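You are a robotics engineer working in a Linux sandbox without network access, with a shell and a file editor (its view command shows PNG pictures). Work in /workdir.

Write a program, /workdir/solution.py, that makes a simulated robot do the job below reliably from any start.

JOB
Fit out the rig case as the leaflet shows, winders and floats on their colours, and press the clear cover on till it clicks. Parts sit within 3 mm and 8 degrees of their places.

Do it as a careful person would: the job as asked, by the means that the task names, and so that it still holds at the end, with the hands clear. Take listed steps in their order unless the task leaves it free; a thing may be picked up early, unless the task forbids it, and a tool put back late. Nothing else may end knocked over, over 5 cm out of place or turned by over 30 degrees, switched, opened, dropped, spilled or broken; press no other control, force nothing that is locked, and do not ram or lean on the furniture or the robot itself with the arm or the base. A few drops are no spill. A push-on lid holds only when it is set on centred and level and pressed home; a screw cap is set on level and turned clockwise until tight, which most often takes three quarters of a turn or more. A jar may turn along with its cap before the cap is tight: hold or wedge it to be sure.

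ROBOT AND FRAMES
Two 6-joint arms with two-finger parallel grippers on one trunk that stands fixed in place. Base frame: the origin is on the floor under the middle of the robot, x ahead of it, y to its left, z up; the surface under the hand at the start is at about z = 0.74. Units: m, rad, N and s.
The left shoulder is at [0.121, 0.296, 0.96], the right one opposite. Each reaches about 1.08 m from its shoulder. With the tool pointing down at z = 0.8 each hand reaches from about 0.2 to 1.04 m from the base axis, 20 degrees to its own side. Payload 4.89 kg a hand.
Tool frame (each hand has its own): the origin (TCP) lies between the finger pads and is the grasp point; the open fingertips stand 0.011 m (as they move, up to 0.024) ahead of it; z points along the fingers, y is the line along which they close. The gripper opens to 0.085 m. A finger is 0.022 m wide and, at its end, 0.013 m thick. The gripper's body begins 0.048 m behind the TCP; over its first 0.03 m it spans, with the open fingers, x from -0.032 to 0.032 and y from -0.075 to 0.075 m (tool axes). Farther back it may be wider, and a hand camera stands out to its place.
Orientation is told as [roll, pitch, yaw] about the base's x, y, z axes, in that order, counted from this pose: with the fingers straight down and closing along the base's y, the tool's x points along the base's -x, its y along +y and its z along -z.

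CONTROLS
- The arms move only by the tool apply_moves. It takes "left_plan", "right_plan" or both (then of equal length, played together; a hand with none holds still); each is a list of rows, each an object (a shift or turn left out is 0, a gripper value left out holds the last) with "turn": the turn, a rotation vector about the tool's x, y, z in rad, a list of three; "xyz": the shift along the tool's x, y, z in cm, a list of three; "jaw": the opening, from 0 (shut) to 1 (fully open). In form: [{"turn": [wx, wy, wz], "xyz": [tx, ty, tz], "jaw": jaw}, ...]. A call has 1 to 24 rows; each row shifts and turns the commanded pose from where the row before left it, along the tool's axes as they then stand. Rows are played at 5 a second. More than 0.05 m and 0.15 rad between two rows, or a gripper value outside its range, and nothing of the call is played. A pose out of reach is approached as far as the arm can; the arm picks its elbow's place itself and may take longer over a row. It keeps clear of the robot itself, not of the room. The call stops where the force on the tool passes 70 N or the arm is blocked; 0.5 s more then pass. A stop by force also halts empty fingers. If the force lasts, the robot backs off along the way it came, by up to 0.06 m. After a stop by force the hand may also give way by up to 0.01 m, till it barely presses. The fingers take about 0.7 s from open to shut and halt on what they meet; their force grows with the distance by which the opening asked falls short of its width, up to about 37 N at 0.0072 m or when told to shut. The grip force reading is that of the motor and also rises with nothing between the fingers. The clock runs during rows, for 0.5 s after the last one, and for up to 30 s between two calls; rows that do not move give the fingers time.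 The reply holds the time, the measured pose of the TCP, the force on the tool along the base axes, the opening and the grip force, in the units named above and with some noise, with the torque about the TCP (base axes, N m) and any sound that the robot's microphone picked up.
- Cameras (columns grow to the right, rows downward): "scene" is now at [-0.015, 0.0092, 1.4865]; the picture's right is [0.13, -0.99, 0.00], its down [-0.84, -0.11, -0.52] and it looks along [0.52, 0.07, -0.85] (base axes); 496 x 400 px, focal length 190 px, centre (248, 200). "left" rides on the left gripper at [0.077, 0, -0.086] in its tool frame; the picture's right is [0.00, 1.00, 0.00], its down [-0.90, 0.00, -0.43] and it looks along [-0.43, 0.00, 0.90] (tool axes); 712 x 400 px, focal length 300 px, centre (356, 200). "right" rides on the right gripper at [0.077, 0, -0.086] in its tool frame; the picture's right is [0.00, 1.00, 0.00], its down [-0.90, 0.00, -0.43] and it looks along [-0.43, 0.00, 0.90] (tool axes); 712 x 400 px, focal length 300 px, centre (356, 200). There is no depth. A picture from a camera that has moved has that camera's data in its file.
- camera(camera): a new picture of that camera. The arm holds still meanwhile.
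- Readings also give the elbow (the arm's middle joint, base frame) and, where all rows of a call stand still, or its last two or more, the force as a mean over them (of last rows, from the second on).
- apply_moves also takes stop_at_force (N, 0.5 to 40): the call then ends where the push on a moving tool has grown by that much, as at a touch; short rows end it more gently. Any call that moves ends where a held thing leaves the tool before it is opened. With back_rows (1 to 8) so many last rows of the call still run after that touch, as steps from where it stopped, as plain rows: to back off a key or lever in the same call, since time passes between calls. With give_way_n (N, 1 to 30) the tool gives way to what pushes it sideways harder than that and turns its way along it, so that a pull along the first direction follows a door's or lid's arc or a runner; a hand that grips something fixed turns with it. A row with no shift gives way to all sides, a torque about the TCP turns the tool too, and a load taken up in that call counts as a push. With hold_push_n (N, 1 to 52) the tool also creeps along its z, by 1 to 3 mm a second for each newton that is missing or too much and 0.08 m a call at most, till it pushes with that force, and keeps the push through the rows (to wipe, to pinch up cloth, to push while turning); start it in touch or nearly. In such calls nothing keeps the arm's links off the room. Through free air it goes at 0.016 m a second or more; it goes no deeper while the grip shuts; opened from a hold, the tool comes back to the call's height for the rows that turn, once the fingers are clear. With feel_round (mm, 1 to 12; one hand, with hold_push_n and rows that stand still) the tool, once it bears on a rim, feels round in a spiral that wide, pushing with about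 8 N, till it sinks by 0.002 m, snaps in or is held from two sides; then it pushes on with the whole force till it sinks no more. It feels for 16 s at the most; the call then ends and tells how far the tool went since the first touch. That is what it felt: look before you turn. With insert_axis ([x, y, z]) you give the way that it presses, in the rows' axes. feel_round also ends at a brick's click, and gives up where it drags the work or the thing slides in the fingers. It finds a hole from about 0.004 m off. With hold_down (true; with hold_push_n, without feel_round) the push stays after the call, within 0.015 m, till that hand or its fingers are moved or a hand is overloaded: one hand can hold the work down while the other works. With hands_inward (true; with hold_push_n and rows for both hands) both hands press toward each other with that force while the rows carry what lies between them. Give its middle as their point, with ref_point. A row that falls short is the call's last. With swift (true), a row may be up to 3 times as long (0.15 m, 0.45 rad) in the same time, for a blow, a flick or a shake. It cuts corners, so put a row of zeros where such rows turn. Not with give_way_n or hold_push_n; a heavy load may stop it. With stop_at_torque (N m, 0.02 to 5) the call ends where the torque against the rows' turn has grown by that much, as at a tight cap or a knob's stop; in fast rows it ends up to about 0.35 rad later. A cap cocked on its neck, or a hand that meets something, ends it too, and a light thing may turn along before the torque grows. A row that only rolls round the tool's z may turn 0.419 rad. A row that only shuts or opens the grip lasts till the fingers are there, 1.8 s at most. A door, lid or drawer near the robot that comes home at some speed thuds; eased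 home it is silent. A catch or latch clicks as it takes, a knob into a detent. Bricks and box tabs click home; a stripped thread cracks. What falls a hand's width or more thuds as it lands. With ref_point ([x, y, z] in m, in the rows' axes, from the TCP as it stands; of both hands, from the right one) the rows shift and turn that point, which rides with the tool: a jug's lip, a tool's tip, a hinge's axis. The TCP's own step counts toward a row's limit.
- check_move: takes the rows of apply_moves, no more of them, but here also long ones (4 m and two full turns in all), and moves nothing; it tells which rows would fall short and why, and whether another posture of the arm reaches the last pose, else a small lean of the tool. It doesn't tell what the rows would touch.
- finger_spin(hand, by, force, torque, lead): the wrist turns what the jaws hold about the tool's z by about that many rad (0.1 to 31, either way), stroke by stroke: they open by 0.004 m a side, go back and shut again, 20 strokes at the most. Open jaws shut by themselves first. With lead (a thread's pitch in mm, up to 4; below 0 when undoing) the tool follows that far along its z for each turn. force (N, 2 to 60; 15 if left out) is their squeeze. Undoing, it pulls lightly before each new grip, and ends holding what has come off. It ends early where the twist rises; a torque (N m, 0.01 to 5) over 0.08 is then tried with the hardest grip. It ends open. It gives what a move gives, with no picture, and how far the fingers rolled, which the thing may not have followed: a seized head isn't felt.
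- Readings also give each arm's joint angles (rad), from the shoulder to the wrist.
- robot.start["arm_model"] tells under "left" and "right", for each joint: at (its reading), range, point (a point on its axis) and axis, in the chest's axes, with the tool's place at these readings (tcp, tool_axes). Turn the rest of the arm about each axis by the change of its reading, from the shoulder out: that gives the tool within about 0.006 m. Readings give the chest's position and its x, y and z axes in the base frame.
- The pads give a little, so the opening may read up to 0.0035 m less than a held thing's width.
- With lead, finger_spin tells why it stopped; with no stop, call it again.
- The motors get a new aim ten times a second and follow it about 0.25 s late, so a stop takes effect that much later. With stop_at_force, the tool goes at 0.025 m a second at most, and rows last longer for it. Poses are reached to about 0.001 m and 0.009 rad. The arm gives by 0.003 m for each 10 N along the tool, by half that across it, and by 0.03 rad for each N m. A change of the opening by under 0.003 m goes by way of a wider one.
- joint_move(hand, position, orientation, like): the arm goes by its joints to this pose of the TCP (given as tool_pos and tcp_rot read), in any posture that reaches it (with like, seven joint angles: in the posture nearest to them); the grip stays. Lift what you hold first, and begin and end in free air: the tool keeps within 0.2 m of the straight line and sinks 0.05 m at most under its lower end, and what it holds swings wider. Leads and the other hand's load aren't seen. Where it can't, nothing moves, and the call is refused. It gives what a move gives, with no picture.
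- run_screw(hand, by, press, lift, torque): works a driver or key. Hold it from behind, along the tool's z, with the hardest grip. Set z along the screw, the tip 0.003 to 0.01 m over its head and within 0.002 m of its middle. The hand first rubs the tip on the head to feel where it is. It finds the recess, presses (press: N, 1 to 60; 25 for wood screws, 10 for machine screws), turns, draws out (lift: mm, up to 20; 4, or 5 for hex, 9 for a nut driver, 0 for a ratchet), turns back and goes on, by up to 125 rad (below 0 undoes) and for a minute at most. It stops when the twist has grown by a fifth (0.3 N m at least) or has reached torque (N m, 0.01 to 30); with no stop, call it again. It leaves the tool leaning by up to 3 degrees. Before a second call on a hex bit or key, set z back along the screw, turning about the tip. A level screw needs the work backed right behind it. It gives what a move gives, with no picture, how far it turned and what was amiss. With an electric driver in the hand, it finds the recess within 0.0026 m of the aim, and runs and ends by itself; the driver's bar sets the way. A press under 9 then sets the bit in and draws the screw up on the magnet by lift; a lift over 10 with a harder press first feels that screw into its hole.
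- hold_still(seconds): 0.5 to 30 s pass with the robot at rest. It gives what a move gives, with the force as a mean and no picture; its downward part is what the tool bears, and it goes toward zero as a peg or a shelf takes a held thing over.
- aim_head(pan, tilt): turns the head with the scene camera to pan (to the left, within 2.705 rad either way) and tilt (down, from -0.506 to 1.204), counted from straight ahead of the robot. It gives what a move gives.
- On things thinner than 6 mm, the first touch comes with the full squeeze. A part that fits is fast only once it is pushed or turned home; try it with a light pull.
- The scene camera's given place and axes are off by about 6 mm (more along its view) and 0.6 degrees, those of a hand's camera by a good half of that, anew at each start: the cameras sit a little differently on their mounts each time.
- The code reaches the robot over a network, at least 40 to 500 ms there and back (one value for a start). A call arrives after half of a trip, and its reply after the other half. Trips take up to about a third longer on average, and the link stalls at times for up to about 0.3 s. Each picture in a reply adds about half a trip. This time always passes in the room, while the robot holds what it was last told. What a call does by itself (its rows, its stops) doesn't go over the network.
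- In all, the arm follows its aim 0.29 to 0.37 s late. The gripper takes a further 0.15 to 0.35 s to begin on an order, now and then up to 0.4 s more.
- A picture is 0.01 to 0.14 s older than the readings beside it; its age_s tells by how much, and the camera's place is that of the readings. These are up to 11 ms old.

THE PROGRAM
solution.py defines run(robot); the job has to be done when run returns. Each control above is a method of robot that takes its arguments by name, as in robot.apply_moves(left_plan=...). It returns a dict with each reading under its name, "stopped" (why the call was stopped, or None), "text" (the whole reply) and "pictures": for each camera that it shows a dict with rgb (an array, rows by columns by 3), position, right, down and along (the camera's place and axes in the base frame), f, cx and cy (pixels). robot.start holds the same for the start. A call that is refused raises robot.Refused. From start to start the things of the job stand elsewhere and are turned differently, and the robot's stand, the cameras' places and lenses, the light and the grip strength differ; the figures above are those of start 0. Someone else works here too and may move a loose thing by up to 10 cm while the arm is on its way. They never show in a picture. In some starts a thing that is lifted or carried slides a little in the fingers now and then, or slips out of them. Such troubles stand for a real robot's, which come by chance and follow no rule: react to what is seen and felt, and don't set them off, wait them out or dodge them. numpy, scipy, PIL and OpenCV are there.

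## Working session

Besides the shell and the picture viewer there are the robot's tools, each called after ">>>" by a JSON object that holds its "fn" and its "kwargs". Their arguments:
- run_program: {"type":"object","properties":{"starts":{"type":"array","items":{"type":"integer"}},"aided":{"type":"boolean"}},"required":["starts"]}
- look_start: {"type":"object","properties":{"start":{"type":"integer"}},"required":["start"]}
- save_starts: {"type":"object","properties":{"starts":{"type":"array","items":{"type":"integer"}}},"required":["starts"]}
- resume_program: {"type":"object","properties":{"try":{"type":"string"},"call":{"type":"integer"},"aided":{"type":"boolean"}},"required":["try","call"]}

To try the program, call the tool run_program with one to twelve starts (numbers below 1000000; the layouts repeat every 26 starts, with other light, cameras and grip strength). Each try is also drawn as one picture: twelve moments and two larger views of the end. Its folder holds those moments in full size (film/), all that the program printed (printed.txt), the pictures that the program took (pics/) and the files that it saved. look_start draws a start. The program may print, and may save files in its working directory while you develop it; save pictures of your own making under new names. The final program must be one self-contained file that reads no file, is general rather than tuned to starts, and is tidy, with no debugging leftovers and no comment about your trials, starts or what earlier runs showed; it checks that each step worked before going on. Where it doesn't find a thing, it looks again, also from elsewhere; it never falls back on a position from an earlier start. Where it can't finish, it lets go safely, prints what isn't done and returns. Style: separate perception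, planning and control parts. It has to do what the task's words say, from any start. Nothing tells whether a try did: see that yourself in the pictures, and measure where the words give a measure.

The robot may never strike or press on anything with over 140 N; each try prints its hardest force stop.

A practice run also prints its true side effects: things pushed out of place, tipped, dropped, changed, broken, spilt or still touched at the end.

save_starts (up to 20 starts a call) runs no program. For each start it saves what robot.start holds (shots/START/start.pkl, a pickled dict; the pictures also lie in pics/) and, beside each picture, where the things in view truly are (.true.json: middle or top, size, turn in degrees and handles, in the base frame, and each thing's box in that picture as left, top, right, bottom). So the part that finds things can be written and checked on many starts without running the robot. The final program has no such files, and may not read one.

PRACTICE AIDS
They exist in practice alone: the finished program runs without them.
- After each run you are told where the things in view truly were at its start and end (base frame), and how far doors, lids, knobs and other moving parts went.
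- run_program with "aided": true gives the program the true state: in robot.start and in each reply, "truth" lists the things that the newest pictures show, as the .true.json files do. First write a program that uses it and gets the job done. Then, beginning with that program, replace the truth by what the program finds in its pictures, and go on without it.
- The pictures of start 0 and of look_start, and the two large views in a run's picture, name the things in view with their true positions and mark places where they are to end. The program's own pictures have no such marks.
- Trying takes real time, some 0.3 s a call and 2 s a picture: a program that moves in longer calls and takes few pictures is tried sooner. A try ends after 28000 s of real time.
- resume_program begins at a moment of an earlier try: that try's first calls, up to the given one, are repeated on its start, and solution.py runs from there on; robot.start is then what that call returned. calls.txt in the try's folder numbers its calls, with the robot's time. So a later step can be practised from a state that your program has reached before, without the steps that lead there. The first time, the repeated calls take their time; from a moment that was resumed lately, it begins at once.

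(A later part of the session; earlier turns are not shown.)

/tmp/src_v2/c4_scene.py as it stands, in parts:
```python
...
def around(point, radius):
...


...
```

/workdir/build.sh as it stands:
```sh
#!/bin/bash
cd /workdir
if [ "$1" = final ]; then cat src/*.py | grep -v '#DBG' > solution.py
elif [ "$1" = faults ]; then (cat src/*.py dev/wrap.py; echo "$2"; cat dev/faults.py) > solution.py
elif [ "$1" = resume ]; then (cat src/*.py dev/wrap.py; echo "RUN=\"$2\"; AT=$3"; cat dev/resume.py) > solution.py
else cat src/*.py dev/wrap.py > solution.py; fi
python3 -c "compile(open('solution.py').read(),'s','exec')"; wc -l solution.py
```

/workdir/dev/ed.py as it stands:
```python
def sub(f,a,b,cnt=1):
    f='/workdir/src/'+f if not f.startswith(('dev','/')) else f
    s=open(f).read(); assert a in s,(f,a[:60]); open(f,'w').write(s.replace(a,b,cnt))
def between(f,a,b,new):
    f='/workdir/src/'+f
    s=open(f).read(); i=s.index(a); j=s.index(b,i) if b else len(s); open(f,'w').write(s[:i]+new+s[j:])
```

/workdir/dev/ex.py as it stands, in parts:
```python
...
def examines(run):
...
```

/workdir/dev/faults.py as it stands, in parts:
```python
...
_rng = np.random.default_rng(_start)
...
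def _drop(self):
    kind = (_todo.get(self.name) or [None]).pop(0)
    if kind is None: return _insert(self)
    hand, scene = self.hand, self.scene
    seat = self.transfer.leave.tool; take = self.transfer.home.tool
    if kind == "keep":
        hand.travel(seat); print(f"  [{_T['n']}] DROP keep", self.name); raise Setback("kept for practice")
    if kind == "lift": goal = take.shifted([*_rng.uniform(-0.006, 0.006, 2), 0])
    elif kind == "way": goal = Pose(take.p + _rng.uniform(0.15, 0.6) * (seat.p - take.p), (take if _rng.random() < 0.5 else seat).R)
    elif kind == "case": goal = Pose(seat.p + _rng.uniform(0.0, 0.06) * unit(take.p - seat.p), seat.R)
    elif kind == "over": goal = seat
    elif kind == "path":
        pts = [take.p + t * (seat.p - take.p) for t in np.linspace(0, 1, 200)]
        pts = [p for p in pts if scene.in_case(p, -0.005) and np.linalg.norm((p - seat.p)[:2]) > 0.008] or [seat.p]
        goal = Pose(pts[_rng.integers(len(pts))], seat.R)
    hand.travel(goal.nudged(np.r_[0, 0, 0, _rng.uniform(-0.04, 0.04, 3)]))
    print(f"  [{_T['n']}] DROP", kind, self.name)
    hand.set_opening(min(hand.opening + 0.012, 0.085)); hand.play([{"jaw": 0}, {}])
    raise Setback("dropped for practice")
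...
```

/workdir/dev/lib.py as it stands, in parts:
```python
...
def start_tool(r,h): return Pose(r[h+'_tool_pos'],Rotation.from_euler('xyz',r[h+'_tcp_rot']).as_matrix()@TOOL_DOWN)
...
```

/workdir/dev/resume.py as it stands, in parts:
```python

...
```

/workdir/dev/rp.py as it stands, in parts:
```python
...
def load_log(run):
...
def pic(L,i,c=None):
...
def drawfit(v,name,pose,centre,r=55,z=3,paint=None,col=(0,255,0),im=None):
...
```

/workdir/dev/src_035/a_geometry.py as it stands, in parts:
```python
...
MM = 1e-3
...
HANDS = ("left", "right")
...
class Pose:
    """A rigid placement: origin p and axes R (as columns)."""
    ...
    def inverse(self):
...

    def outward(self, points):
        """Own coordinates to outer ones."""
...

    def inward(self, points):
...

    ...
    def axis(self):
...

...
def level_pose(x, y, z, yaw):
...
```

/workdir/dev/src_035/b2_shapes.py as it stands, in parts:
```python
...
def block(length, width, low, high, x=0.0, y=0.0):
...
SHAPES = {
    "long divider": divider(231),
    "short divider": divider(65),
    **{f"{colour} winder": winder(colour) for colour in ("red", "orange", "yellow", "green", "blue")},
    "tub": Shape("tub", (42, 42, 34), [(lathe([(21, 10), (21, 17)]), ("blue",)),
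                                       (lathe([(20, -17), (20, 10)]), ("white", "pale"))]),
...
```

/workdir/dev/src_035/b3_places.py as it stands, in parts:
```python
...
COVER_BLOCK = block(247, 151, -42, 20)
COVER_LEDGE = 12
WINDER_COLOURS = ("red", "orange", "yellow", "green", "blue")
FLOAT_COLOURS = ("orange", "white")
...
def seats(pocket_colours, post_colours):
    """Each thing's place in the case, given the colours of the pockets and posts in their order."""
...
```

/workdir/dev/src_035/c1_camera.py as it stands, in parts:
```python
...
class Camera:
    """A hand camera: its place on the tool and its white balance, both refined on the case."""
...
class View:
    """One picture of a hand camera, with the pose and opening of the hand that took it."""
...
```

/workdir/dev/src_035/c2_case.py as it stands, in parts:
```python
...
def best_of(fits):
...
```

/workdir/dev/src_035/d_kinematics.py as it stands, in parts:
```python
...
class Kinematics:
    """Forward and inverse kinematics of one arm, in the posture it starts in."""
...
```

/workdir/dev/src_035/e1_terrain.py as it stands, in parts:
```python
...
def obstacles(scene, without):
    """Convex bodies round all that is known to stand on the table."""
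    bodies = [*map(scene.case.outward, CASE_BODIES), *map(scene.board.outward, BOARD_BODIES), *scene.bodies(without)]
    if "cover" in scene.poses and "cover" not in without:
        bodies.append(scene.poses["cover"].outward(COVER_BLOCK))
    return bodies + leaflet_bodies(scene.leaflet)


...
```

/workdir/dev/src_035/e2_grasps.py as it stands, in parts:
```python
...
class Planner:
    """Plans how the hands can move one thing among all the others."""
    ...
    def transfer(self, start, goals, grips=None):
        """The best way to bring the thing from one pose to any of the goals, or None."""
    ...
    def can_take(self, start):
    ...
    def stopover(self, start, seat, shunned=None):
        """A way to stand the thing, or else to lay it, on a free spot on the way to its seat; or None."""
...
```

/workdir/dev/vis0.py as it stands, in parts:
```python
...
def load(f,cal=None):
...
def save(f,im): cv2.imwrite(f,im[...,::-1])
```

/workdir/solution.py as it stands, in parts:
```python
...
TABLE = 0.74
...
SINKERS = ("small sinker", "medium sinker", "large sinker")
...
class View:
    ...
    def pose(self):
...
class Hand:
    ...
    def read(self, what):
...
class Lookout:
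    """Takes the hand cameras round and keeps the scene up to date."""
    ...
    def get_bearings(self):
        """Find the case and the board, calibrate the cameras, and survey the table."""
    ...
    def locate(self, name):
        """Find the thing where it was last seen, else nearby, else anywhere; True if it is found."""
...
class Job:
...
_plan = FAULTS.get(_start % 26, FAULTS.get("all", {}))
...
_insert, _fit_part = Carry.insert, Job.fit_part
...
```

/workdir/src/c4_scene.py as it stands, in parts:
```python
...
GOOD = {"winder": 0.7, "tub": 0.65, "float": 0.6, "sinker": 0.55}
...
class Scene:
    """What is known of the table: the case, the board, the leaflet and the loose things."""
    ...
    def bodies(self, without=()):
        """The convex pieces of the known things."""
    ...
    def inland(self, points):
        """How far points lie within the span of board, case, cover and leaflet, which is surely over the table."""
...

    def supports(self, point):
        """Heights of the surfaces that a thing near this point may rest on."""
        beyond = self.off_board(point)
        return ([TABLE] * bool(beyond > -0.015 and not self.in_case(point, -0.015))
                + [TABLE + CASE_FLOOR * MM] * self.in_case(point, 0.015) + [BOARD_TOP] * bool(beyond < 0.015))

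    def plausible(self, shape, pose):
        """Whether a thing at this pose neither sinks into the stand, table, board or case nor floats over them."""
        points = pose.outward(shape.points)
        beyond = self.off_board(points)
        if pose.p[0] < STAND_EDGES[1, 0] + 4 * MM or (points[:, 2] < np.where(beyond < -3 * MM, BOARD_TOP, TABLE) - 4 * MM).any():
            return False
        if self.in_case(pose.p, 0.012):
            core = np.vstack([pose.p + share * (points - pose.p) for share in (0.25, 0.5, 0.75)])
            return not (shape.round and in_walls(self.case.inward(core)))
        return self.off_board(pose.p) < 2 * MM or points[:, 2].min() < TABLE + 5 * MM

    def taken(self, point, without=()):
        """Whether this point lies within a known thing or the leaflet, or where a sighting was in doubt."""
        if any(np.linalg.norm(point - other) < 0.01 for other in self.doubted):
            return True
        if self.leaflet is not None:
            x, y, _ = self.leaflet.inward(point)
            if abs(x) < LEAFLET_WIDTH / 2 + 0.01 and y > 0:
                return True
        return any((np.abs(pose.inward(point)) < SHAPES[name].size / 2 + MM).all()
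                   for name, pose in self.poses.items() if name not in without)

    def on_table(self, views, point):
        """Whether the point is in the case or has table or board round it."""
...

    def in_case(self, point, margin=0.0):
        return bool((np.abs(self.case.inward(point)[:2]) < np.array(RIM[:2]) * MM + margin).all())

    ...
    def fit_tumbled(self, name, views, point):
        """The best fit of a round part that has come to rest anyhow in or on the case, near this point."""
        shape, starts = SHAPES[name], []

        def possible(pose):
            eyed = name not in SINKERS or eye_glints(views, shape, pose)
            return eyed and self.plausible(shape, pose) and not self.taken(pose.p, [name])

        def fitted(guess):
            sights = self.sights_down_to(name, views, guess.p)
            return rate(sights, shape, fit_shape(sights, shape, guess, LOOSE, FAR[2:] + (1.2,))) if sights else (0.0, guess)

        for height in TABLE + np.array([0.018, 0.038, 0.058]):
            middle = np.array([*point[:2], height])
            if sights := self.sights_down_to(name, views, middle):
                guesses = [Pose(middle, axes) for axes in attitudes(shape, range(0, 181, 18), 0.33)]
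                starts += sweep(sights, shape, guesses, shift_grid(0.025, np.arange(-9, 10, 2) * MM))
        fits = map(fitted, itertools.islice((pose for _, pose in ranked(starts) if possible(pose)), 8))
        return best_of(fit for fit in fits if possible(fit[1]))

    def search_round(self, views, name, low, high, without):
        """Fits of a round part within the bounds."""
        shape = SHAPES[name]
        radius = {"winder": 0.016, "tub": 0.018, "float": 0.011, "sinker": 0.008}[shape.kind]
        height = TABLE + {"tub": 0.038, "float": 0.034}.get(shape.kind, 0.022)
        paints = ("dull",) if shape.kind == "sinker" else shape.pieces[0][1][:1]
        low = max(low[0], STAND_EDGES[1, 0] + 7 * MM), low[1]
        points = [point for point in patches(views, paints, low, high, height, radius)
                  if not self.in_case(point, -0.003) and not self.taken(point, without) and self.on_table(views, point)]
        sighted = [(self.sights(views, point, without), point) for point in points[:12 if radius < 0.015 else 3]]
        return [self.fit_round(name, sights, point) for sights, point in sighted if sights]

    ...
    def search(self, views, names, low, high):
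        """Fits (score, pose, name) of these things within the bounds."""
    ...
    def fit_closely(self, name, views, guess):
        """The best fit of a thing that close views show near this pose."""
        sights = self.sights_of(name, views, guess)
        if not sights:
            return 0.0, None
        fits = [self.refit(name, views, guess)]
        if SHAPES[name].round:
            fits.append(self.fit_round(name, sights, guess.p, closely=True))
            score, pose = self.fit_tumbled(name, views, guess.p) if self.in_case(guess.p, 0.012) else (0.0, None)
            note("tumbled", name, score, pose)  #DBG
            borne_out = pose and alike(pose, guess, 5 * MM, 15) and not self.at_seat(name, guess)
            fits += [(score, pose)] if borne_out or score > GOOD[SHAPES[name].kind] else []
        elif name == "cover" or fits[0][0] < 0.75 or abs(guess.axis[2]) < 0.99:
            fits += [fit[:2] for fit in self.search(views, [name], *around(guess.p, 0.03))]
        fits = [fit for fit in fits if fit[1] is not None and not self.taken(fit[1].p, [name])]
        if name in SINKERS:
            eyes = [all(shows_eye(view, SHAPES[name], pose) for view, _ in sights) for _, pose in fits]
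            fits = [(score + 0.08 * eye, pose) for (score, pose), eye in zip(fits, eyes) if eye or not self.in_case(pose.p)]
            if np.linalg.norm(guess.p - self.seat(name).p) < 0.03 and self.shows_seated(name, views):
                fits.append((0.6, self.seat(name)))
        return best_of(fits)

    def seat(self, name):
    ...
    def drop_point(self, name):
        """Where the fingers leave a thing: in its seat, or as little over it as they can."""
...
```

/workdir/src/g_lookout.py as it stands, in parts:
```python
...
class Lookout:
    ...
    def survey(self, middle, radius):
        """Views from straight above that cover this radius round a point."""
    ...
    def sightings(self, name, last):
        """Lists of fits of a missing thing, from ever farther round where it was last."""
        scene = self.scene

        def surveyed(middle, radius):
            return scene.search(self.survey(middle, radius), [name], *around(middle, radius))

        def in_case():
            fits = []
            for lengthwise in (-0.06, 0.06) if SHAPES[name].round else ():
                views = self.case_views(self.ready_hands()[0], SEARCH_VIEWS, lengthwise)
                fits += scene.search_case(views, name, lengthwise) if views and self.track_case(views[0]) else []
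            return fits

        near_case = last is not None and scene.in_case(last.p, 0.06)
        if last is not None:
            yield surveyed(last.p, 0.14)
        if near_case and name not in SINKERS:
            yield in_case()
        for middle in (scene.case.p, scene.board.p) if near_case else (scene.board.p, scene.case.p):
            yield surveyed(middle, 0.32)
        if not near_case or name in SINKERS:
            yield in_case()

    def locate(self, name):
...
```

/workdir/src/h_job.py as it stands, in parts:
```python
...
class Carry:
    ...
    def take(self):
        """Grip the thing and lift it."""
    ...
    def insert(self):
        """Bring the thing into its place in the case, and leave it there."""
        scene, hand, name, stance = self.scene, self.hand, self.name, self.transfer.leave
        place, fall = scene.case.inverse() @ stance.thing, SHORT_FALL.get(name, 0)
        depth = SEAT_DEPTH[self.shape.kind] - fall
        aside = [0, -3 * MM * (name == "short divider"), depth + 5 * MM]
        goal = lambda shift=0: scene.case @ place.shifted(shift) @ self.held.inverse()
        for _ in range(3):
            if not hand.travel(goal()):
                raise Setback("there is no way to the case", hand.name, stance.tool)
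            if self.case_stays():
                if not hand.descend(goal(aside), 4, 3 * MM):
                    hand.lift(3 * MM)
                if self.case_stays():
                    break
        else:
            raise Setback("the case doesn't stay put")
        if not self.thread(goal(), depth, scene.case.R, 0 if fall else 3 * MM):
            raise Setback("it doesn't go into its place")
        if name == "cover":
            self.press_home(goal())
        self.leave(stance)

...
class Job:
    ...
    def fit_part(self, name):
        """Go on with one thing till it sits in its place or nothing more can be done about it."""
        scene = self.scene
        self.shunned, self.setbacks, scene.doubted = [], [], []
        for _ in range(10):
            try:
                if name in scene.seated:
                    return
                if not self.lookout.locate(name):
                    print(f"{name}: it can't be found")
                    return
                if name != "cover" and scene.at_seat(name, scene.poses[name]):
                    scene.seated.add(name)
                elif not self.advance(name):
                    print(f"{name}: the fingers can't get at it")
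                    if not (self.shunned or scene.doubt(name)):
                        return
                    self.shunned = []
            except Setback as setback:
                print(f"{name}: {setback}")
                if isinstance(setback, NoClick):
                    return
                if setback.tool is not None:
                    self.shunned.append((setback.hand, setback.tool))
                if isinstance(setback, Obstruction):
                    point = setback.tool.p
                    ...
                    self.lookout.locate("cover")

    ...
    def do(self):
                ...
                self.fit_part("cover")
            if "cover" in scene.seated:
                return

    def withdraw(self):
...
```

```bash
cd /workdir && for s in 367 369 370; do echo == $s; sed -n '/DROP path large/,$p' runs/038_start$s/log.txt | grep -E "tumbled|examine|sighted|width|sinker: " | awk '/err/ {match($0,/err \[[^]]*\]/); s=substr($0,RSTART+5,RLENGTH-6); split(s,a," "); if (sqrt(a[1]^2+a[2]^2+a[3]^2)<7) print; next} {print}' | grep -v none | cut -c1-135 | head -16; done
```

```text
== 367
large sinker: dropped for practice
  [474] sighted large sinker 0.41 at [363.9 -81.  766.6] tilt 54.5 yaw -128.2 | err [0.9 0.  0.6] true tilt 51 yaw 114.0
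  [480] tumbled large sinker 0.34 at [364.5 -81.1 766.5] tilt 54.8 yaw -162.4 | err [ 1.5 -0.1  0.5] true tilt 51 yaw 114.0
  [480] examine large sinker 0.42 at [364.5 -81.1 766.5] tilt 54.8 yaw -162.4 | err [ 1.5 -0.1  0.5] true tilt 51 yaw 114.0
large sinker: the fingers can't get at it
large sinker: it can't be found
  [643] sighted large sinker 0.42 at [363.3 -81.  765.3] tilt 44.7 yaw -141.8 | err [ 0.3  0.  -0.7] true tilt 51 yaw 114.0
  [649] sighted large sinker 0.40 at [363.6 -81.  766.1] tilt 43.5 yaw -157.8 | err [0.6 0.  0.1] true tilt 51 yaw 114.0
  [655] sighted large sinker 0.40 at [363.9 -80.8 765.6] tilt 55.4 yaw -126.7 | err [ 0.9  0.2 -0.4] true tilt 51 yaw 114.0
  [661] tumbled large sinker 0.35 at [364.  -81.  764.5] tilt 49.6 yaw -172.5 | err [ 1.   0.  -1.5] true tilt 51 yaw 114.0
  [661] examine large sinker 0.43 at [364.  -81.  764.5] tilt 49.6 yaw -172.5 | err [ 1.   0.  -1.5] true tilt 51 yaw 114.0
large sinker: the fingers can't get at it
large sinker: it can't be found
  [834] sighted large sinker 0.41 at [363.3 -81.3 765.8] tilt 46.1 yaw -160.4 | err [ 0.3 -0.3 -0.2] true tilt 51 yaw 114.0
  [840] examine large sinker 0.41 at [363.4 -81.3 765.8] tilt 46.1 yaw -163.7 | err [ 0.4 -0.3 -0.2] true tilt 51 yaw 114.0
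  [840] sighted large sinker 0.40 at [363.1 -81.3 765.5] tilt 46.4 yaw -162.8 | err [ 0.1 -0.3 -0.5] true tilt 51 yaw 114.0
== 369
large sinker: dropped for practice
   width 0.0001 0.022 24.4
large sinker: the grip had the wrong width
large sinker: the fingers can't get at it
  [649] tumbled large sinker 0.42 at [ 280.  -223.2  766.3] tilt 53.4 yaw -84.6 | err [ 0.  -0.2  1.3] true tilt 58 yaw 7.0
  [656] tumbled large sinker 0.42 at [ 280.1 -223.1  766.5] tilt 49.2 yaw -104.3 | err [ 0.1 -0.1  1.5] true tilt 58 yaw 7.0
large sinker: the fingers can't get at it
  [671] tumbled large sinker 0.41 at [ 280.  -222.9  766.2] tilt 51.3 yaw -81.2 | err [-0.   0.1  1.2] true tilt 58 yaw 7.0
  [757] sighted large sinker 0.43 at [ 280.3 -222.9  765. ] tilt 49.0 yaw -68.3 | err [0.3 0.1 0. ] true tilt 58 yaw 7.0
  [764] tumbled large sinker 0.42 at [ 280.7 -223.5  764.9] tilt 56.5 yaw -101.4 | err [ 0.7 -0.5 -0.1] true tilt 58 yaw 7.0
  [764] examine large sinker 0.50 at [ 280.7 -223.5  764.9] tilt 56.5 yaw -101.4 | err [ 0.7 -0.5 -0.1] true tilt 58 yaw 7.0
large sinker: the fingers can't get at it
   width 0.0002 0.022 24.3
large sinker: the grip had the wrong width
large sinker: the fingers can't get at it
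large sinker: the fingers can't get at it
== 370
large sinker: dropped for practice
  [464] tumbled large sinker 0.39 at [ 296.6 -253.9  767. ] tilt 2.3 yaw 7.3 | err [-0.4  0.1  0. ] true tilt 0 yaw -78.0
   width 0.0001 0.022 30.9
large sinker: the grip had the wrong width
   width 0.0001 0.022 31.1
large sinker: the grip had the wrong width
  [775] sighted large sinker 0.43 at [ 297.8 -253.6  766.3] tilt 0.2 yaw -3.3 | err [-0.2 -0.6 -0.7] true tilt 0 yaw -79.0
  [781] tumbled large sinker 0.41 at [ 297.8 -253.3  766.7] tilt 3.1 yaw -2.9 | err [-0.2 -0.3 -0.3] true tilt 0 yaw -79.0
  [781] examine large sinker 0.49 at [ 297.8 -253.3  766.7] tilt 3.1 yaw -2.9 | err [-0.2 -0.3 -0.3] true tilt 0 yaw -79.0
large sinker: the fingers can't get at it
  [787] tumbled large sinker 0.40 at [ 297.7 -253.4  767. ] tilt 4.4 yaw 0.1 | err [-0.3 -0.4 -0. ] true tilt 0 yaw -79.0
  [787] examine large sinker 0.48 at [ 297.7 -253.4  767. ] tilt 4.4 yaw 0.1 | err [-0.3 -0.4 -0. ] true tilt 0 yaw -79.0
large sinker: the fingers can't get at it
large sinker: it can't be found
  [902] tumbled small sinker 0.41 at [ 289.8 -183.4  765. ] tilt 150.5 yaw 145.8 | err [-0.2 -1.4  2. ] true tilt 0 yaw -8.0
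  [902] examine small sinker 0.60 at [ 290.1 -182.6  763. ] tilt 0.0 yaw -104.7 | err [ 0.1 -0.6  0. ] true tilt 0 yaw -8.0
```

```bash
cd /workdir && python3 - <<'E'
import re,glob,numpy as np
T=[];F=[];H=[]
for f in glob.glob('runs/0[23]*/log.txt'):
    run=int(f.split('/')[1][:3])
    if run<26: continue
    for l in open(f):
        m=re.search(r'examine (\w+) sinker (-?[\d.]+) at \[([^\]]*)\] tilt ([\d.]+).*err \[([^\]]*)\]',l)
        if not m: continue
        s=float(m[2]); p=np.array(m[3].split(),float); e=np.linalg.norm(np.array(m[5].split(),float))
        if e<4:
            if p[2]<752.5 and float(m[4])>80 and abs(p[2]-740-{'small':7,'medium':9,'large':11}[m[1]])<1.5: T.append((s,p[0],p[1]))
            if p[2]>775: H.append((round(p[2]),s,m[1],f[5:18]))
        elif p[1]<-430 and e>60: F.append((s,p[0],p[1]))
print(len(T),sorted(T)[:14]); print(len(F),sorted(F)[::-1][:10]); print(sorted(H)[::-1][:8]); print('true far',[t for t in T if t[2]<-380 or t[2]>430][:20])
E
grep -n "def around" -A3 src/*.py
```

```text
44 [(0.38, np.float64(542.9), np.float64(-161.9)), (0.45, np.float64(542.6), np.float64(-162.3)), (0.52, np.float64(314.8), np.float64(-148.5)), (0.56, np.float64(542.9), np.float64(-162.0)), (0.56, np.float64(589.8), np.float64(135.0)), (0.58, np.float64(313.2), np.float64(-149.2)), (0.58, np.float64(314.3), np.float64(-148.4)), (0.58, np.float64(326.5), np.float64(-100.2)), (0.58, np.float64(440.9), np.float64(-118.7)), (0.59, np.float64(352.8), np.float64(82.0)), (0.59, np.float64(542.5), np.float64(-162.4)), (0.6, np.float64(326.6), np.float64(-100.1)), (0.6, np.float64(590.3), np.float64(134.5)), (0.61, np.float64(607.6), np.float64(128.7))]
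34 [(0.45, np.float64(503.0), np.float64(-583.0)), (0.44, np.float64(502.0), np.float64(-583.7)), (0.44, np.float64(402.0), np.float64(-585.4)), (0.43, np.float64(351.7), np.float64(-533.1)), (0.42, np.float64(351.7), np.float64(-581.3)), (0.42, np.float64(351.6), np.float64(-581.3)), (0.41, np.float64(353.8), np.float64(-532.0)), (0.41, np.float64(353.0), np.float64(-582.6)), (0.41, np.float64(352.9), np.float64(-581.2)), (0.41, np.float64(350.8), np.float64(-531.6))]
[]
true far []
src/c2_case.py:8:def around(point, radius):
src/c2_case.py-9-    return np.subtract(point[:2], radius), np.add(point[:2], radius)
src/c2_case.py-10-
src/c2_case.py-11-
```

```bash
cd /workdir && python3 - <<'E'
exec(open('dev/ed.py').read())
sub('c4_scene.py','''        for height in TABLE + np.array([0.018, 0.038, 0.058]):
            middle = np.array([*point[:2], height])
''','''        for height in (0.018, 0.036) if name in SINKERS else (0.018, 0.038, 0.058):
            middle = np.array([*point[:2], TABLE + height])
''')
sub('c4_scene.py','''            if np.linalg.norm(guess.p - self.seat(name).p) < 0.03 and''','''            fits = [(score, pose) for score, pose in fits if score > GOOD["sinker"] or not self.outlying(pose.p)]
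            if np.linalg.norm(guess.p - self.seat(name).p) < 0.03 and''')
sub('c4_scene.py','''    def supports(self, point):''','''    def outlying(self, point):
        """Whether the point is so far from the job's things that other tackle may lie there."""
        return self.inland([point])[0] < -0.1

    def supports(self, point):''')
sub('h_job.py','''                if name in scene.seated:
                    return
                if not self.lookout.locate(name):''','''                if name in scene.seated or len(scene.doubted) > 2:
                    return
                if not self.lookout.locate(name):''')
sub('h_job.py','''        for _ in range(3):
            for name in parts:
                self.fit_part(name)
''','''        for attempt in range(3):
            before = set(scene.seated)
            for name in parts:
                self.fit_part(name)
''')
sub('h_job.py','''            if "cover" in scene.seated:
                return
''','''            if "cover" in scene.seated or attempt > 0 and scene.seated == before:
                return
''')
E
./build.sh final && python3 dev/unused.py; cp solution.py dev/final_039.py; rm -rf dev/src_039; cp -r src dev/src_039; diff dev/final_035.py solution.py; 
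cat > /tmp/q.py <<'E'
exec(open('/workdir/dev/ex.py').read())
n=0
for e in examines('037_start349'):
    if e['i'] in (891,1267) or (n<2 and 'sinker' in e['name']):
        n+=1; V=e['views'](); s,p=e['sc'].fit_closely(e['name'],V,e['guess'])
        print(e['i'],e['name'],round(e['got'][0],2),'->',round(s,2),p and ((p.p-e['truth']['centre'])*1000).round(1))
E
./build.sh >/dev/null; timeout 100 python3 /tmp/q.py; ./build.sh final; cmp solution.py dev/final_039.py
```

```text
2537 solution.py
global run 2529
long []
691a692,698
> def eye_glints(views, shape, pose):
>     """Whether a sinker's eye glints in most of the views that show its place, and in two at least."""
>     eye = eye_of(shape, pose)
>     showing = sum(view.at(view.clear, eye)[0] for view in views)
>     return sum(view.at(view.glints * view.clear, eye)[0] > 0.5 for view in views) >= max(2, 0.6 * showing)
> 
> 
816,817c823,824
< def alike(pose, other, distance):
<     return np.linalg.norm(pose.p - other.p) < distance and angle_between(pose.axis, other.axis) < np.radians(8)
---
> def alike(pose, other, distance, degrees):
>     return np.linalg.norm(pose.p - other.p) < distance and angle_between(pose.axis, other.axis) < np.radians(degrees)
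924a932,935
>     def outlying(self, point):
>         """Whether the point is so far from the job's things that other tackle may lie there."""
>         return self.inland([point])[0] < -0.1
> 
988c999
<         rests = shape.kind in ("sinker", "float") and resting[1] and alike(free[1], resting[1], 4.5 * MM)
---
>         rests = shape.kind in ("sinker", "float") and resting[1] and alike(free[1], resting[1], 4.5 * MM, 8)
990a1002,1028
>     def sights_down_to(self, name, views, point):
>         """Like sights, for a point in the case: all that stands higher than the point is masked."""
>         level = point[2] + 4 * MM
>         bodies = [np.maximum(body, [-np.inf, -np.inf, level]) for body in
>                   [*map(self.case.outward, CASE_BODIES), *self.bodies([name])] if body[:, 2].max() > level]
>         return [(view, view.clear * (1 - view.covered(bodies, 1))) for view, _ in self.sights(views, point, self.poses)]
> 
>     def fit_tumbled(self, name, views, point):
>         """The best fit of a round part that has come to rest anyhow in or on the case, near this point."""
>         shape, starts = SHAPES[name], []
> 
>         def possible(pose):
>             eyed = name not in SINKERS or eye_glints(views, shape, pose)
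>             return eyed and self.plausible(shape, pose) and not self.taken(pose.p, [name])
> 
>         def fitted(guess):
>             sights = self.sights_down_to(name, views, guess.p)
>             return rate(sights, shape, fit_shape(sights, shape, guess, LOOSE, FAR[2:] + (1.2,))) if sights else (0.0, guess)
> 
>         for height in (0.018, 0.036) if name in SINKERS else (0.018, 0.038, 0.058):
>             middle = np.array([*point[:2], TABLE + height])
>             if sights := self.sights_down_to(name, views, middle):
>                 guesses = [Pose(middle, axes) for axes in attitudes(shape, range(0, 181, 18), 0.33)]
>                 starts += sweep(sights, shape, guesses, shift_grid(0.025, np.arange(-9, 10, 2) * MM))
>         fits = map(fitted, itertools.islice((pose for _, pose in ranked(starts) if possible(pose)), 8))
>         return best_of(fit for fit in fits if possible(fit[1]))
> 
1003,1007c1041,1044
<     def search_case(self, views, name):
<         """Fits of a round part that has fallen into the case."""
<         points = self.case.outward(floor_grid((-0.096, -0.048), (0.1, 0.05), 0.022, 0.048).reshape(-1, 3))
<         sighted = [(self.sights(views, point, [name]), point) for point in points]
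<         fits = [self.fit_round(name, sights, point, closely=True) for sights, point in sighted if sights]
---
>     def search_case(self, views, name, lengthwise):
>         """Fits of a round part that has fallen into the case, in the half round this far from its middle."""
>         points = [[lengthwise + x, y, 0] for x in (-0.044, 0, 0.044) for y in (-0.048, 0, 0.048)]
>         fits = [self.fit_tumbled(name, views, point) for point in self.case.outward(points)]
1075a1113,1115
>             score, pose = self.fit_tumbled(name, views, guess.p) if self.in_case(guess.p, 0.012) else (0.0, None)
>             borne_out = pose and alike(pose, guess, 5 * MM, 15) and not self.at_seat(name, guess)
>             fits += [(score, pose)] if borne_out or score > GOOD[SHAPES[name].kind] else []
1081a1122
>             fits = [(score, pose) for score, pose in fits if score > GOOD["sinker"] or not self.outlying(pose.p)]
1910a1952
> SEARCH_VIEWS = ((0.0, 0.1, 0.0), (1.5, 0.1, 0.0), (0.0, 0.7, 0.0), (-1.5, 0.1, 0.0))
1956,1957c1998,1999
<     def case_views(self, hand, stations=CALIBRATION_VIEWS):
<         """Views of the case from all round."""
---
>     def case_views(self, hand, stations=CALIBRATION_VIEWS, lengthwise=0.0):
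>         """Views of the case from all round, aimed this far along it from its middle."""
1958a2001
>         middle = case.outward([lengthwise, 0, 0])
1964c2007
<                 poses.append(camera_at(hand, case.p - 0.22 * along + 0.04 * down + aside * right, axes))
---
>                 poses.append(camera_at(hand, middle - 0.22 * along + 0.04 * down + aside * right, axes))
2089,2090c2132,2136
<             views = self.case_views(self.ready_hands()[0], CALIBRATION_VIEWS[:5])
<             return scene.search_case(views, name) if views and SHAPES[name].round and self.track_case(views[0]) else []
---
>             fits = []
>             for lengthwise in (-0.06, 0.06) if SHAPES[name].round else ():
>                 views = self.case_views(self.ready_hands()[0], SEARCH_VIEWS, lengthwise)
>                 fits += scene.search_case(views, name, lengthwise) if views and self.track_case(views[0]) else []
>             return fits
2224c2270
<         if abs(width - self.transfer.grip.width) > (4 if self.transfer.grip.feel else 2) * MM:
---
>         if abs(width - self.transfer.grip.width) > (4 if self.transfer.grip.feel or self.name == "tub" else 2) * MM:
2425c2471
<                 if name in scene.seated:
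---
>                 if name in scene.seated or len(scene.doubted) > 2:
2462c2508,2509
<         for _ in range(3):
---
>         for attempt in range(3):
>             before = set(scene.seated)
2470c2517
<             if "cover" in scene.seated:
---
>             if "cover" in scene.seated or attempt > 0 and scene.seated == before:
  [0] tumbled small sinker none
808 small sinker 0.85 -> 0.85 [-0.3 -0.  -0. ]
  [0] tumbled large sinker none
808 large sinker 0.21 -> 0.21 [-205.1  203.1    5. ]
  [0] tumbled large sinker 0.29 at [ 366.7 -247.1  777.5] tilt 66.5 yaw -171.4
891 large sinker 0.0 -> 0.0 None
  [0] tumbled orange winder 0.67 at [ 376.3 -255.1  771.8] tilt 92.7 yaw -16.2
1267 orange winder 0.62 -> 0.62 [-0.2  0.2  1.9]
2537 solution.py
```

```bash
cd /workdir && python3 - <<'E'
exec(open('dev/ed.py').read())
sub('c4_scene.py','for height in (0.018, 0.036) if name in SINKERS else (0.018, 0.038, 0.058):','for height in (0.018, 0.038, 0.058):')
E
./build.sh >/dev/null; timeout 100 python3 /tmp/q.py | grep -A1 "^891\|large" | tail -5; ./build.sh final && python3 dev/unused.py; cp solution.py dev/final_039.py; rm -rf dev/src_039; cp -r src dev/src_039; grep -cE "DBG|note\(|FAULTS|open\(" solution.py
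```

```text
  [0] tumbled large sinker none
808 large sinker 0.21 -> 0.21 [-205.1  203.1    5. ]
  [0] tumbled large sinker 0.63 at [ 348.9 -282.5  796. ] tilt 55.7 yaw -84.4
891 large sinker 0.0 -> 0.71 [-0.1  0.5  1. ]
  [0] tumbled orange winder 0.67 at [ 376.3 -255.1  771.8] tilt 92.7 yaw -16.2
2537 solution.py
global run 2529
long []
0
```

>>> {"fn": "run_program", "kwargs": {"starts": [378,385,393,394]}}

```text
start 378: the program ran to its end; ended at 2334 s after 1146 calls; force stops 0; side effects: none; picture: runs/039_start378/film.png
truly, at the start (base frame, m): rig case middle [0.295, -0.295, 0.752], turned -79.0 degrees; long divider middle [0.39, 0.045, 0.77], turned -90.0 degrees; short divider middle [0.265, 0.115, 0.77], turned -90.0 degrees; red rig winder middle [0.204, 0.13, 0.766], turned 145.0 degrees; orange rig winder middle [0.562, 0.06, 0.766], turned 37.0 degrees; yellow rig winder middle [0.305, 0.194, 0.775], turned 172.0 degrees; green rig winder middle [0.502, -0.013, 0.775], turned 12.0 degrees; blue rig winder middle [0.563, 0.139, 0.766], turned 82.0 degrees; spare hook tub middle [0.249, 0.039, 0.766], turned 115.0 degrees; small sinker middle [0.506, 0.238, 0.758], turned 112.0 degrees; medium sinker middle [0.314, -0.15, 0.751], turned 174.0 degrees; large sinker middle [0.577, -0.008, 0.762], turned -57.0 degrees; orange float middle [0.565, -0.072, 0.767], turned -77.0 degrees; white float middle [0.181, 0.0, 0.767], turned -24.0 degrees; clear cover middle [0.49, -0.328, 0.782], turned -93.0 degrees; case parts board middle [0.37, 0.045, 0.753], turned -90.0 degrees
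truly, at the end (base frame, m): rig case middle [0.295, -0.296, 0.752], turned -79.0 degrees; long divider middle [0.295, -0.296, 0.766], turned -79.0 degrees; short divider middle [0.264, -0.32, 0.766], turned -169.0 degrees; red rig winder middle [0.313, -0.194, 0.771], turned 101.0 degrees; orange rig winder middle [0.319, -0.228, 0.771], turned 101.0 degrees; yellow rig winder middle [0.326, -0.261, 0.771], turned 101.0 degrees; green rig winder middle [0.331, -0.295, 0.771], turned 101.0 degrees; blue rig winder middle [0.339, -0.328, 0.771], turned 101.0 degrees; spare hook tub middle [0.347, -0.374, 0.762], turned 130.0 degrees; small sinker middle [0.24, -0.212, 0.763], turned 61.0 degrees; medium sinker middle [0.247, -0.249, 0.765], turned 16.0 degrees; large sinker middle [0.255, -0.289, 0.767], turned -93.0 degrees; orange float middle [0.267, -0.353, 0.772], turned -114.0 degrees; white float middle [0.275, -0.393, 0.772], turned -50.0 degrees; clear cover middle [0.295, -0.296, 0.794], turned -79.0 degrees
blue winder: it slipped out of the fingers
medium sinker: it slipped out of the fingers
medium sinker: it slipped out of the fingers
medium sinker: it slipped out of the fingers
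white float: it can't be found
medium sinker: it slipped out of the fingers
The rig case is fitted out and closed.

start 385: the program ran to its end; ended at 1143 s after 565 calls; force stops 0; side effects: none; picture: runs/039_start385/film.png
truly, at the start (base frame, m): rig case middle [0.356, -0.195, 0.752], turned -84.0 degrees; long divider middle [0.44, 0.145, 0.77], turned -90.0 degrees; short divider middle [0.315, 0.215, 0.77], turned -90.0 degrees; red rig winder middle [0.504, -0.05, 0.766], turned 145.0 degrees; orange rig winder middle [0.444, 0.343, 0.766], turned -89.0 degrees; yellow rig winder middle [0.648, 0.278, 0.766], turned 96.0 degrees; green rig winder middle [0.403, -0.005, 0.775], turned 139.0 degrees; blue rig winder middle [0.535, 0.121, 0.775], turned 93.0 degrees; spare hook tub middle [0.297, 0.302, 0.766], turned 120.0 degrees; large sinker middle [0.62, 0.019, 0.762], turned 63.0 degrees; orange float middle [0.243, 0.018, 0.767], turned 172.0 degrees; white float middle [0.406, 0.22, 0.776], turned 47.0 degrees; clear cover middle [0.568, -0.2, 0.782], turned -101.0 degrees; case parts board middle [0.42, 0.145, 0.753], turned -90.0 degrees; red rig braid middle [0.508, -0.619, 0.75]; case leaflet middle [0.8, -0.119, 0.873], turned -93.0 degrees
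truly, at the end (base frame, m): rig case middle [0.355, -0.2, 0.752], turned -85.0 degrees; long divider middle [0.356, -0.199, 0.766], turned -85.0 degrees; short divider middle [0.322, -0.22, 0.766], turned -175.0 degrees; red rig winder middle [0.382, -0.1, 0.771], turned 95.0 degrees; orange rig winder middle [0.385, -0.134, 0.771], turned -85.0 degrees; yellow rig winder middle [0.388, -0.168, 0.771], turned 95.0 degrees; green rig winder middle [0.391, -0.201, 0.771], turned 95.0 degrees; blue rig winder middle [0.395, -0.235, 0.771], turned 95.0 degrees; spare hook tub middle [0.399, -0.282, 0.762], turned 60.0 degrees; small sinker middle [0.309, -0.11, 0.763], turned -126.0 degrees; medium sinker middle [0.313, -0.147, 0.765], turned -163.0 degrees; large sinker middle [0.316, -0.188, 0.767], turned 97.0 degrees; orange float middle [0.322, -0.253, 0.772], turned -156.0 degrees; white float middle [0.325, -0.295, 0.772], turned -39.0 degrees; clear cover middle [0.355, -0.199, 0.794], turned -85.0 degrees
The rig case is fitted out and closed.

start 393: the program ran to its end; ended at 862 s after 485 calls; force stops 0; side effects: none; picture: runs/039_start393/film.png
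truly, at the start (base frame, m): rig case middle [0.394, -0.155, 0.752], turned -85.0 degrees; long divider middle [0.49, 0.195, 0.77], turned -90.0 degrees; short divider middle [0.365, 0.265, 0.77], turned -90.0 degrees; red rig winder middle [0.649, 0.297, 0.766], turned -7.0 degrees; orange rig winder middle [0.318, 0.23, 0.766], turned 169.0 degrees; yellow rig winder middle [0.681, 0.172, 0.766], turned 68.0 degrees; green rig winder middle [0.696, 0.037, 0.766], turned 99.0 degrees; blue rig winder middle [0.708, 0.299, 0.766], turned 131.0 degrees; spare hook tub middle [0.474, 0.035, 0.766], turned -58.0 degrees; medium sinker middle [0.354, 0.099, 0.769], turned -22.0 degrees; large sinker middle [0.46, 0.177, 0.771], turned -156.0 degrees; orange float middle [0.555, 0.105, 0.776], turned 146.0 degrees; white float middle [0.693, 0.227, 0.767], turned -112.0 degrees; clear cover middle [0.627, -0.133, 0.782], turned -87.0 degrees; case leaflet middle [0.848, 0.035, 0.873], turned -88.0 degrees; red beaded hook middle [0.559, -0.462, 0.756], turned -76.0 degrees
truly, at the end (base frame, m): rig case middle [0.395, -0.156, 0.752], turned -85.0 degrees; long divider middle [0.395, -0.156, 0.766], turned -85.0 degrees; short divider middle [0.361, -0.177, 0.766], turned -175.0 degrees; red rig winder middle [0.423, -0.057, 0.771], turned -85.0 degrees; orange rig winder middle [0.426, -0.09, 0.771], turned 95.0 degrees; yellow rig winder middle [0.429, -0.125, 0.771], turned 95.0 degrees; green rig winder middle [0.431, -0.158, 0.771], turned 95.0 degrees; blue rig winder middle [0.434, -0.192, 0.771], turned 95.0 degrees; spare hook tub middle [0.439, -0.24, 0.762], turned -60.0 degrees; small sinker middle [0.349, -0.067, 0.763], turned -65.0 degrees;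 medium sinker middle [0.352, -0.103, 0.765], turned -74.0 degrees; large sinker middle [0.356, -0.145, 0.767], turned 162.0 degrees; orange float middle [0.362, -0.21, 0.772], turned 78.0 degrees; white float middle [0.365, -0.252, 0.772], turned -146.0 degrees; clear cover middle [0.395, -0.156, 0.794], turned -85.0 degrees
The rig case is fitted out and closed.

start 394: the program ran to its end; ended at 1547 s after 747 calls; force stops 0; side effects: none; picture: runs/039_start394/film.png
truly, at the start (base frame, m): rig case middle [0.434, -0.268, 0.752], turned -89.0 degrees; long divider middle [0.54, 0.095, 0.77], turned -90.0 degrees; short divider middle [0.415, 0.165, 0.77], turned -90.0 degrees; red rig winder middle [0.749, -0.074, 0.766], turned 166.0 degrees; orange rig winder middle [0.729, 0.017, 0.766], turned 45.0 degrees; yellow rig winder middle [0.449, 0.261, 0.775], turned 155.0 degrees; green rig winder middle [0.708, -0.079, 0.748], turned 77.0 degrees; blue rig winder middle [0.571, -0.071, 0.775], turned 49.0 degrees; spare hook tub middle [0.478, -0.067, 0.766], turned 78.0 degrees; small sinker middle [0.588, 0.283, 0.747], turned -178.0 degrees; medium sinker middle [0.623, 0.244, 0.769], turned 38.0 degrees; large sinker middle [0.419, 0.093, 0.771], turned -119.0 degrees; orange float middle [0.385, 0.197, 0.776], turned 80.0 degrees; white float middle [0.694, 0.118, 0.767], turned 30.0 degrees; clear cover middle [0.647, -0.246, 0.782], turned 88.0 degrees; case parts board middle [0.52, 0.095, 0.753], turned -90.0 degrees
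truly, at the end (base frame, m): rig case middle [0.432, -0.268, 0.752], turned -89.0 degrees; long divider middle [0.432, -0.268, 0.766], turned -89.0 degrees; short divider middle [0.397, -0.287, 0.766], turned -178.0 degrees; red rig winder middle [0.465, -0.17, 0.771], turned 91.0 degrees; orange rig winder middle [0.467, -0.204, 0.771], turned 91.0 degrees; yellow rig winder middle [0.467, -0.238, 0.771], turned 92.0 degrees; green rig winder middle [0.613, -0.215, 0.804], turned 128.0 degrees; blue rig winder middle [0.47, -0.306, 0.771], turned 92.0 degrees; spare hook tub middle [0.471, -0.355, 0.762], turned 51.0 degrees; small sinker middle [0.392, -0.175, 0.763], turned 35.0 degrees; medium sinker middle [0.393, -0.212, 0.765], turned -76.0 degrees; large sinker middle [0.394, -0.253, 0.767], turned -138.0 degrees; orange float middle [0.395, -0.318, 0.772], turned 12.0 degrees; white float middle [0.397, -0.361, 0.772], turned -11.0 degrees; clear cover middle [0.647, -0.246, 0.782], turned 88.0 degrees
green winder: it slipped out of the fingers
green winder: it can't be found
large sinker: the grip had the wrong width
green winder: it can't be found
Not in place: green winder, cover
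```

```bash
cd /workdir && python3 - <<'E'
exec(open('dev/ed.py').read())
sub('b3_places.py','''COVER_LEDGE = 12
''','''COVER_SHELL = block(247, 151, -42, 14)
COVER_TOP = TABLE + 56 * MM
COVER_LEDGE = 12
''')
sub('c4_scene.py','''        """Heights of the surfaces that a thing near this point may rest on."""
''','''        """Heights of the surfaces that a thing near this point may rest on."""
        if self.on_cover(point):
            return [COVER_TOP]
''')
sub('c4_scene.py','''        if self.in_case(pose.p, 0.012):
            core =''','''        if self.on_cover(pose.p):
            return abs(points[:, 2].min() - COVER_TOP) < 4 * MM
        if self.in_case(pose.p, 0.012):
            core =''')
sub('c4_scene.py','''                return True
        return any((np.abs(pose.inward(point))''','''                return True
        without = [*without, "cover"] if self.on_cover(point) else without
        return any((np.abs(pose.inward(point))''')
sub('c4_scene.py','''    def in_case(self, point, margin=0.0):''','''    def on_cover(self, point):
        """Whether the point is over the top of the cover, beside its handle."""
        if "cover" not in self.poses or point[2] < COVER_TOP:
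            return False
        flat = np.abs(self.poses["cover"].inward(point)[:2])
        return bool((flat < COVER_SHELL.max(0)[:2]).all() and (flat > SHAPES["cover"].points.max(0)[:2] + 3 * MM).any())

    def in_case(self, point, margin=0.0):''')
sub('c4_scene.py','''    def search_round(self, views, name, low, high, without):
        """Fits of a round part within the bounds."""''','''    def search_round(self, views, name, low, high, without, level=TABLE):
        """Fits of a round part within the bounds, on the level of the table or of the cover's top."""''')
sub('c4_scene.py','''height = TABLE + {"tub": 0.038''','''height = level + {"tub": 0.038''')
sub('c4_scene.py','''                  if not self.in_case(point, -0.003) and not self.taken(point, without) and self.on_table(views, point)]''','''                  if not self.in_case(point, -0.003) and not self.taken(point, without)
                  and (self.on_table(views, point) if level == TABLE else self.on_cover(point))]''')
sub('g_lookout.py','''        near_case = last''','''        def on_cover():
            middle = scene.poses["cover"].p
            fits = scene.search_round(self.survey(middle, 0.17), name, *around(middle, 0.15), [name], COVER_TOP)
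            return [(score, pose, name) for score, pose in fits if pose is not None]

        near_case = last''')
sub('g_lookout.py','''            yield surveyed(middle, 0.32)
''','''            yield surveyed(middle, 0.32)
        if SHAPES[name].round and "cover" in scene.poses:
            yield on_cover()
''')
sub('e1_terrain.py','''        bodies.append(scene.poses["cover"].outward(COVER_BLOCK))
''','''        laden = any(scene.on_cover(scene.poses[name].p) for name in without if name in scene.poses)
        bodies.append(scene.poses["cover"].outward(COVER_SHELL if laden else COVER_BLOCK))
''')
sub('/workdir/dev/faults.py','''    elif kind == "over": goal = seat
''','''    elif kind == "over": goal = seat
    elif kind == "cover":
        goal = Pose(scene.poses["cover"].outward([_rng.uniform(-0.04, 0.04), 0.038 * np.sign(scene.poses["cover"].inward(seat.p)[1]), 0]), take.R)
''')
E
cat > /tmp/q2.py <<'E'
exec(open('/workdir/dev/rp.py').read()); import json
from PIL import Image
L=load_log('038_start372'); r=L[0][2]
given={h:Camera(pic(L,0,h),start_tool(r,h)) for h in HANDS}
fs=sorted(glob.glob('/workdir/runs/039_start394/pics/*t.png'),key=lambda f:int(f.split('/')[-1].split('_')[0]))
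def view(f):
    j=json.load(open(f[:-4]+'.json')); h=f[:-4].split('_')[-1]
    R=Rotation.from_matrix(np.column_stack([j['right'],j['down'],j['along']])).as_matrix()
    return View({**j,'rgb':np.array(Image.open(f).convert('RGB'))},given[h],Pose(j['position'],R)@given[h].given.inverse(),0.03)
true=np.array([0.613,-0.215,0.804])
meta=[(f,json.load(open(f[:-4]+'.json'))) for f in fs]
c=[f for f,j in meta if j['along'][2]<-0.97 and abs(j['position'][2]-1.1)<0.01 and np.linalg.norm(np.array(j['position'][:2])-true[:2])<0.2][-3:]
V=[view(f) for f in c]
sc=Scene(); sc.case=level_pose(0.432,-0.268,TABLE,np.radians(-89)); sc.board=level_pose(0.52,0.095,TABLE,-np.pi/2); sc.poses['cover']=level_pose(0.647,-0.246,0.782,np.radians(88)); sc.seats=seats(WINDER_COLOURS,FLOAT_COLOURS)
name='green winder'
fits=[f for f in sc.search_round(V,name,*around(sc.poses['cover'].p,0.15),[name],COVER_TOP) if f[1]]
for s,p in fits: print(round(s,2),((p.p-true)*1000).round(1),np.degrees(np.arccos(p.axis[2])).round())
for n in ('small sinker','large sinker','white float','tub'): print(n,[(round(s,2),p and (p.p*1000).round()) for s,p in sc.search_round(V,n,*around(sc.poses['cover'].p,0.15),[n],COVER_TOP)])
pose=best_of(fits)[1]
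Image.fromarray(np.hstack([drawfit(v,name,pose,true,80,2) for v in V])).save('/workdir/v/a.png')
chest=Pose(r["chest position"], np.array(r["chest axes"]).T); arms={h:Kinematics(r["arm_model"][h],chest) for h in HANDS}
sc.poses[name]=pose=Pose(true); P=Planner(arms,sc,name); print(P.can_take(pose),P.transfer(pose,[sc.drop_point(name)]) is not None,P.stopover(pose,sc.drop_point(name)) is not None)
E
./build.sh; timeout 120 python3 /tmp/q2.py
```

```text
2628 solution.py
0.92 [ 0.2 -5.3 -0.4] 4.0
small sinker [(np.float64(0.25), array([ 685., -263.,  803.])), (np.float64(0.27), array([ 691., -325.,  803.]))]
large sinker [(np.float64(0.23), array([ 687., -258.,  807.])), (np.float64(0.2), array([ 694., -329.,  807.]))]
white float [(np.float64(0.18), array([ 587., -192.,  808.])), (np.float64(0.18), array([ 590., -266.,  808.]))]
tub []
True False True
```

View /workdir/v/a.png

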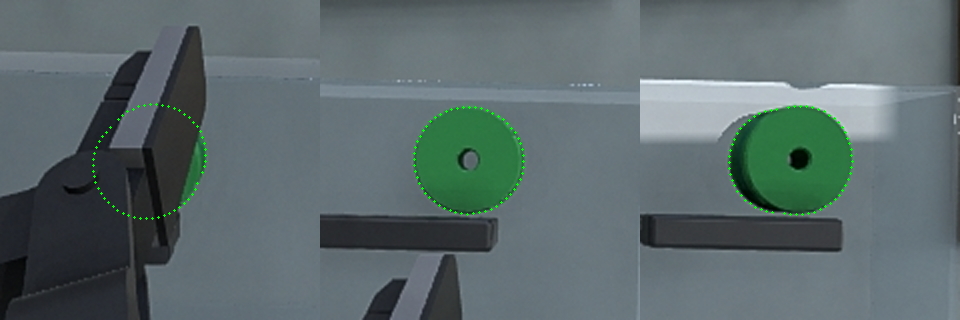

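```bash
cd /workdir && ./build.sh faults 'ONLY=None; FAULTS={4:{"only":["green winder"],"green winder":["cover"]},7:{"only":["large sinker"],"large sinker":["cover"]}}' && cat >> solution.py <<'E'
Scene.search_case = lambda *a: []
def _do3(self):
    self.lookout.get_bearings()
    _sv = Lookout.survey
    Lookout.survey = lambda s, m, r: [] if r > 0.3 else _sv(s, m, r)
    for name in _plan["only"]: _fit_part(self, name)
Job.do = _do3
E
cp solution.py dev/sol_040.py
```

```text
2676 solution.py
```

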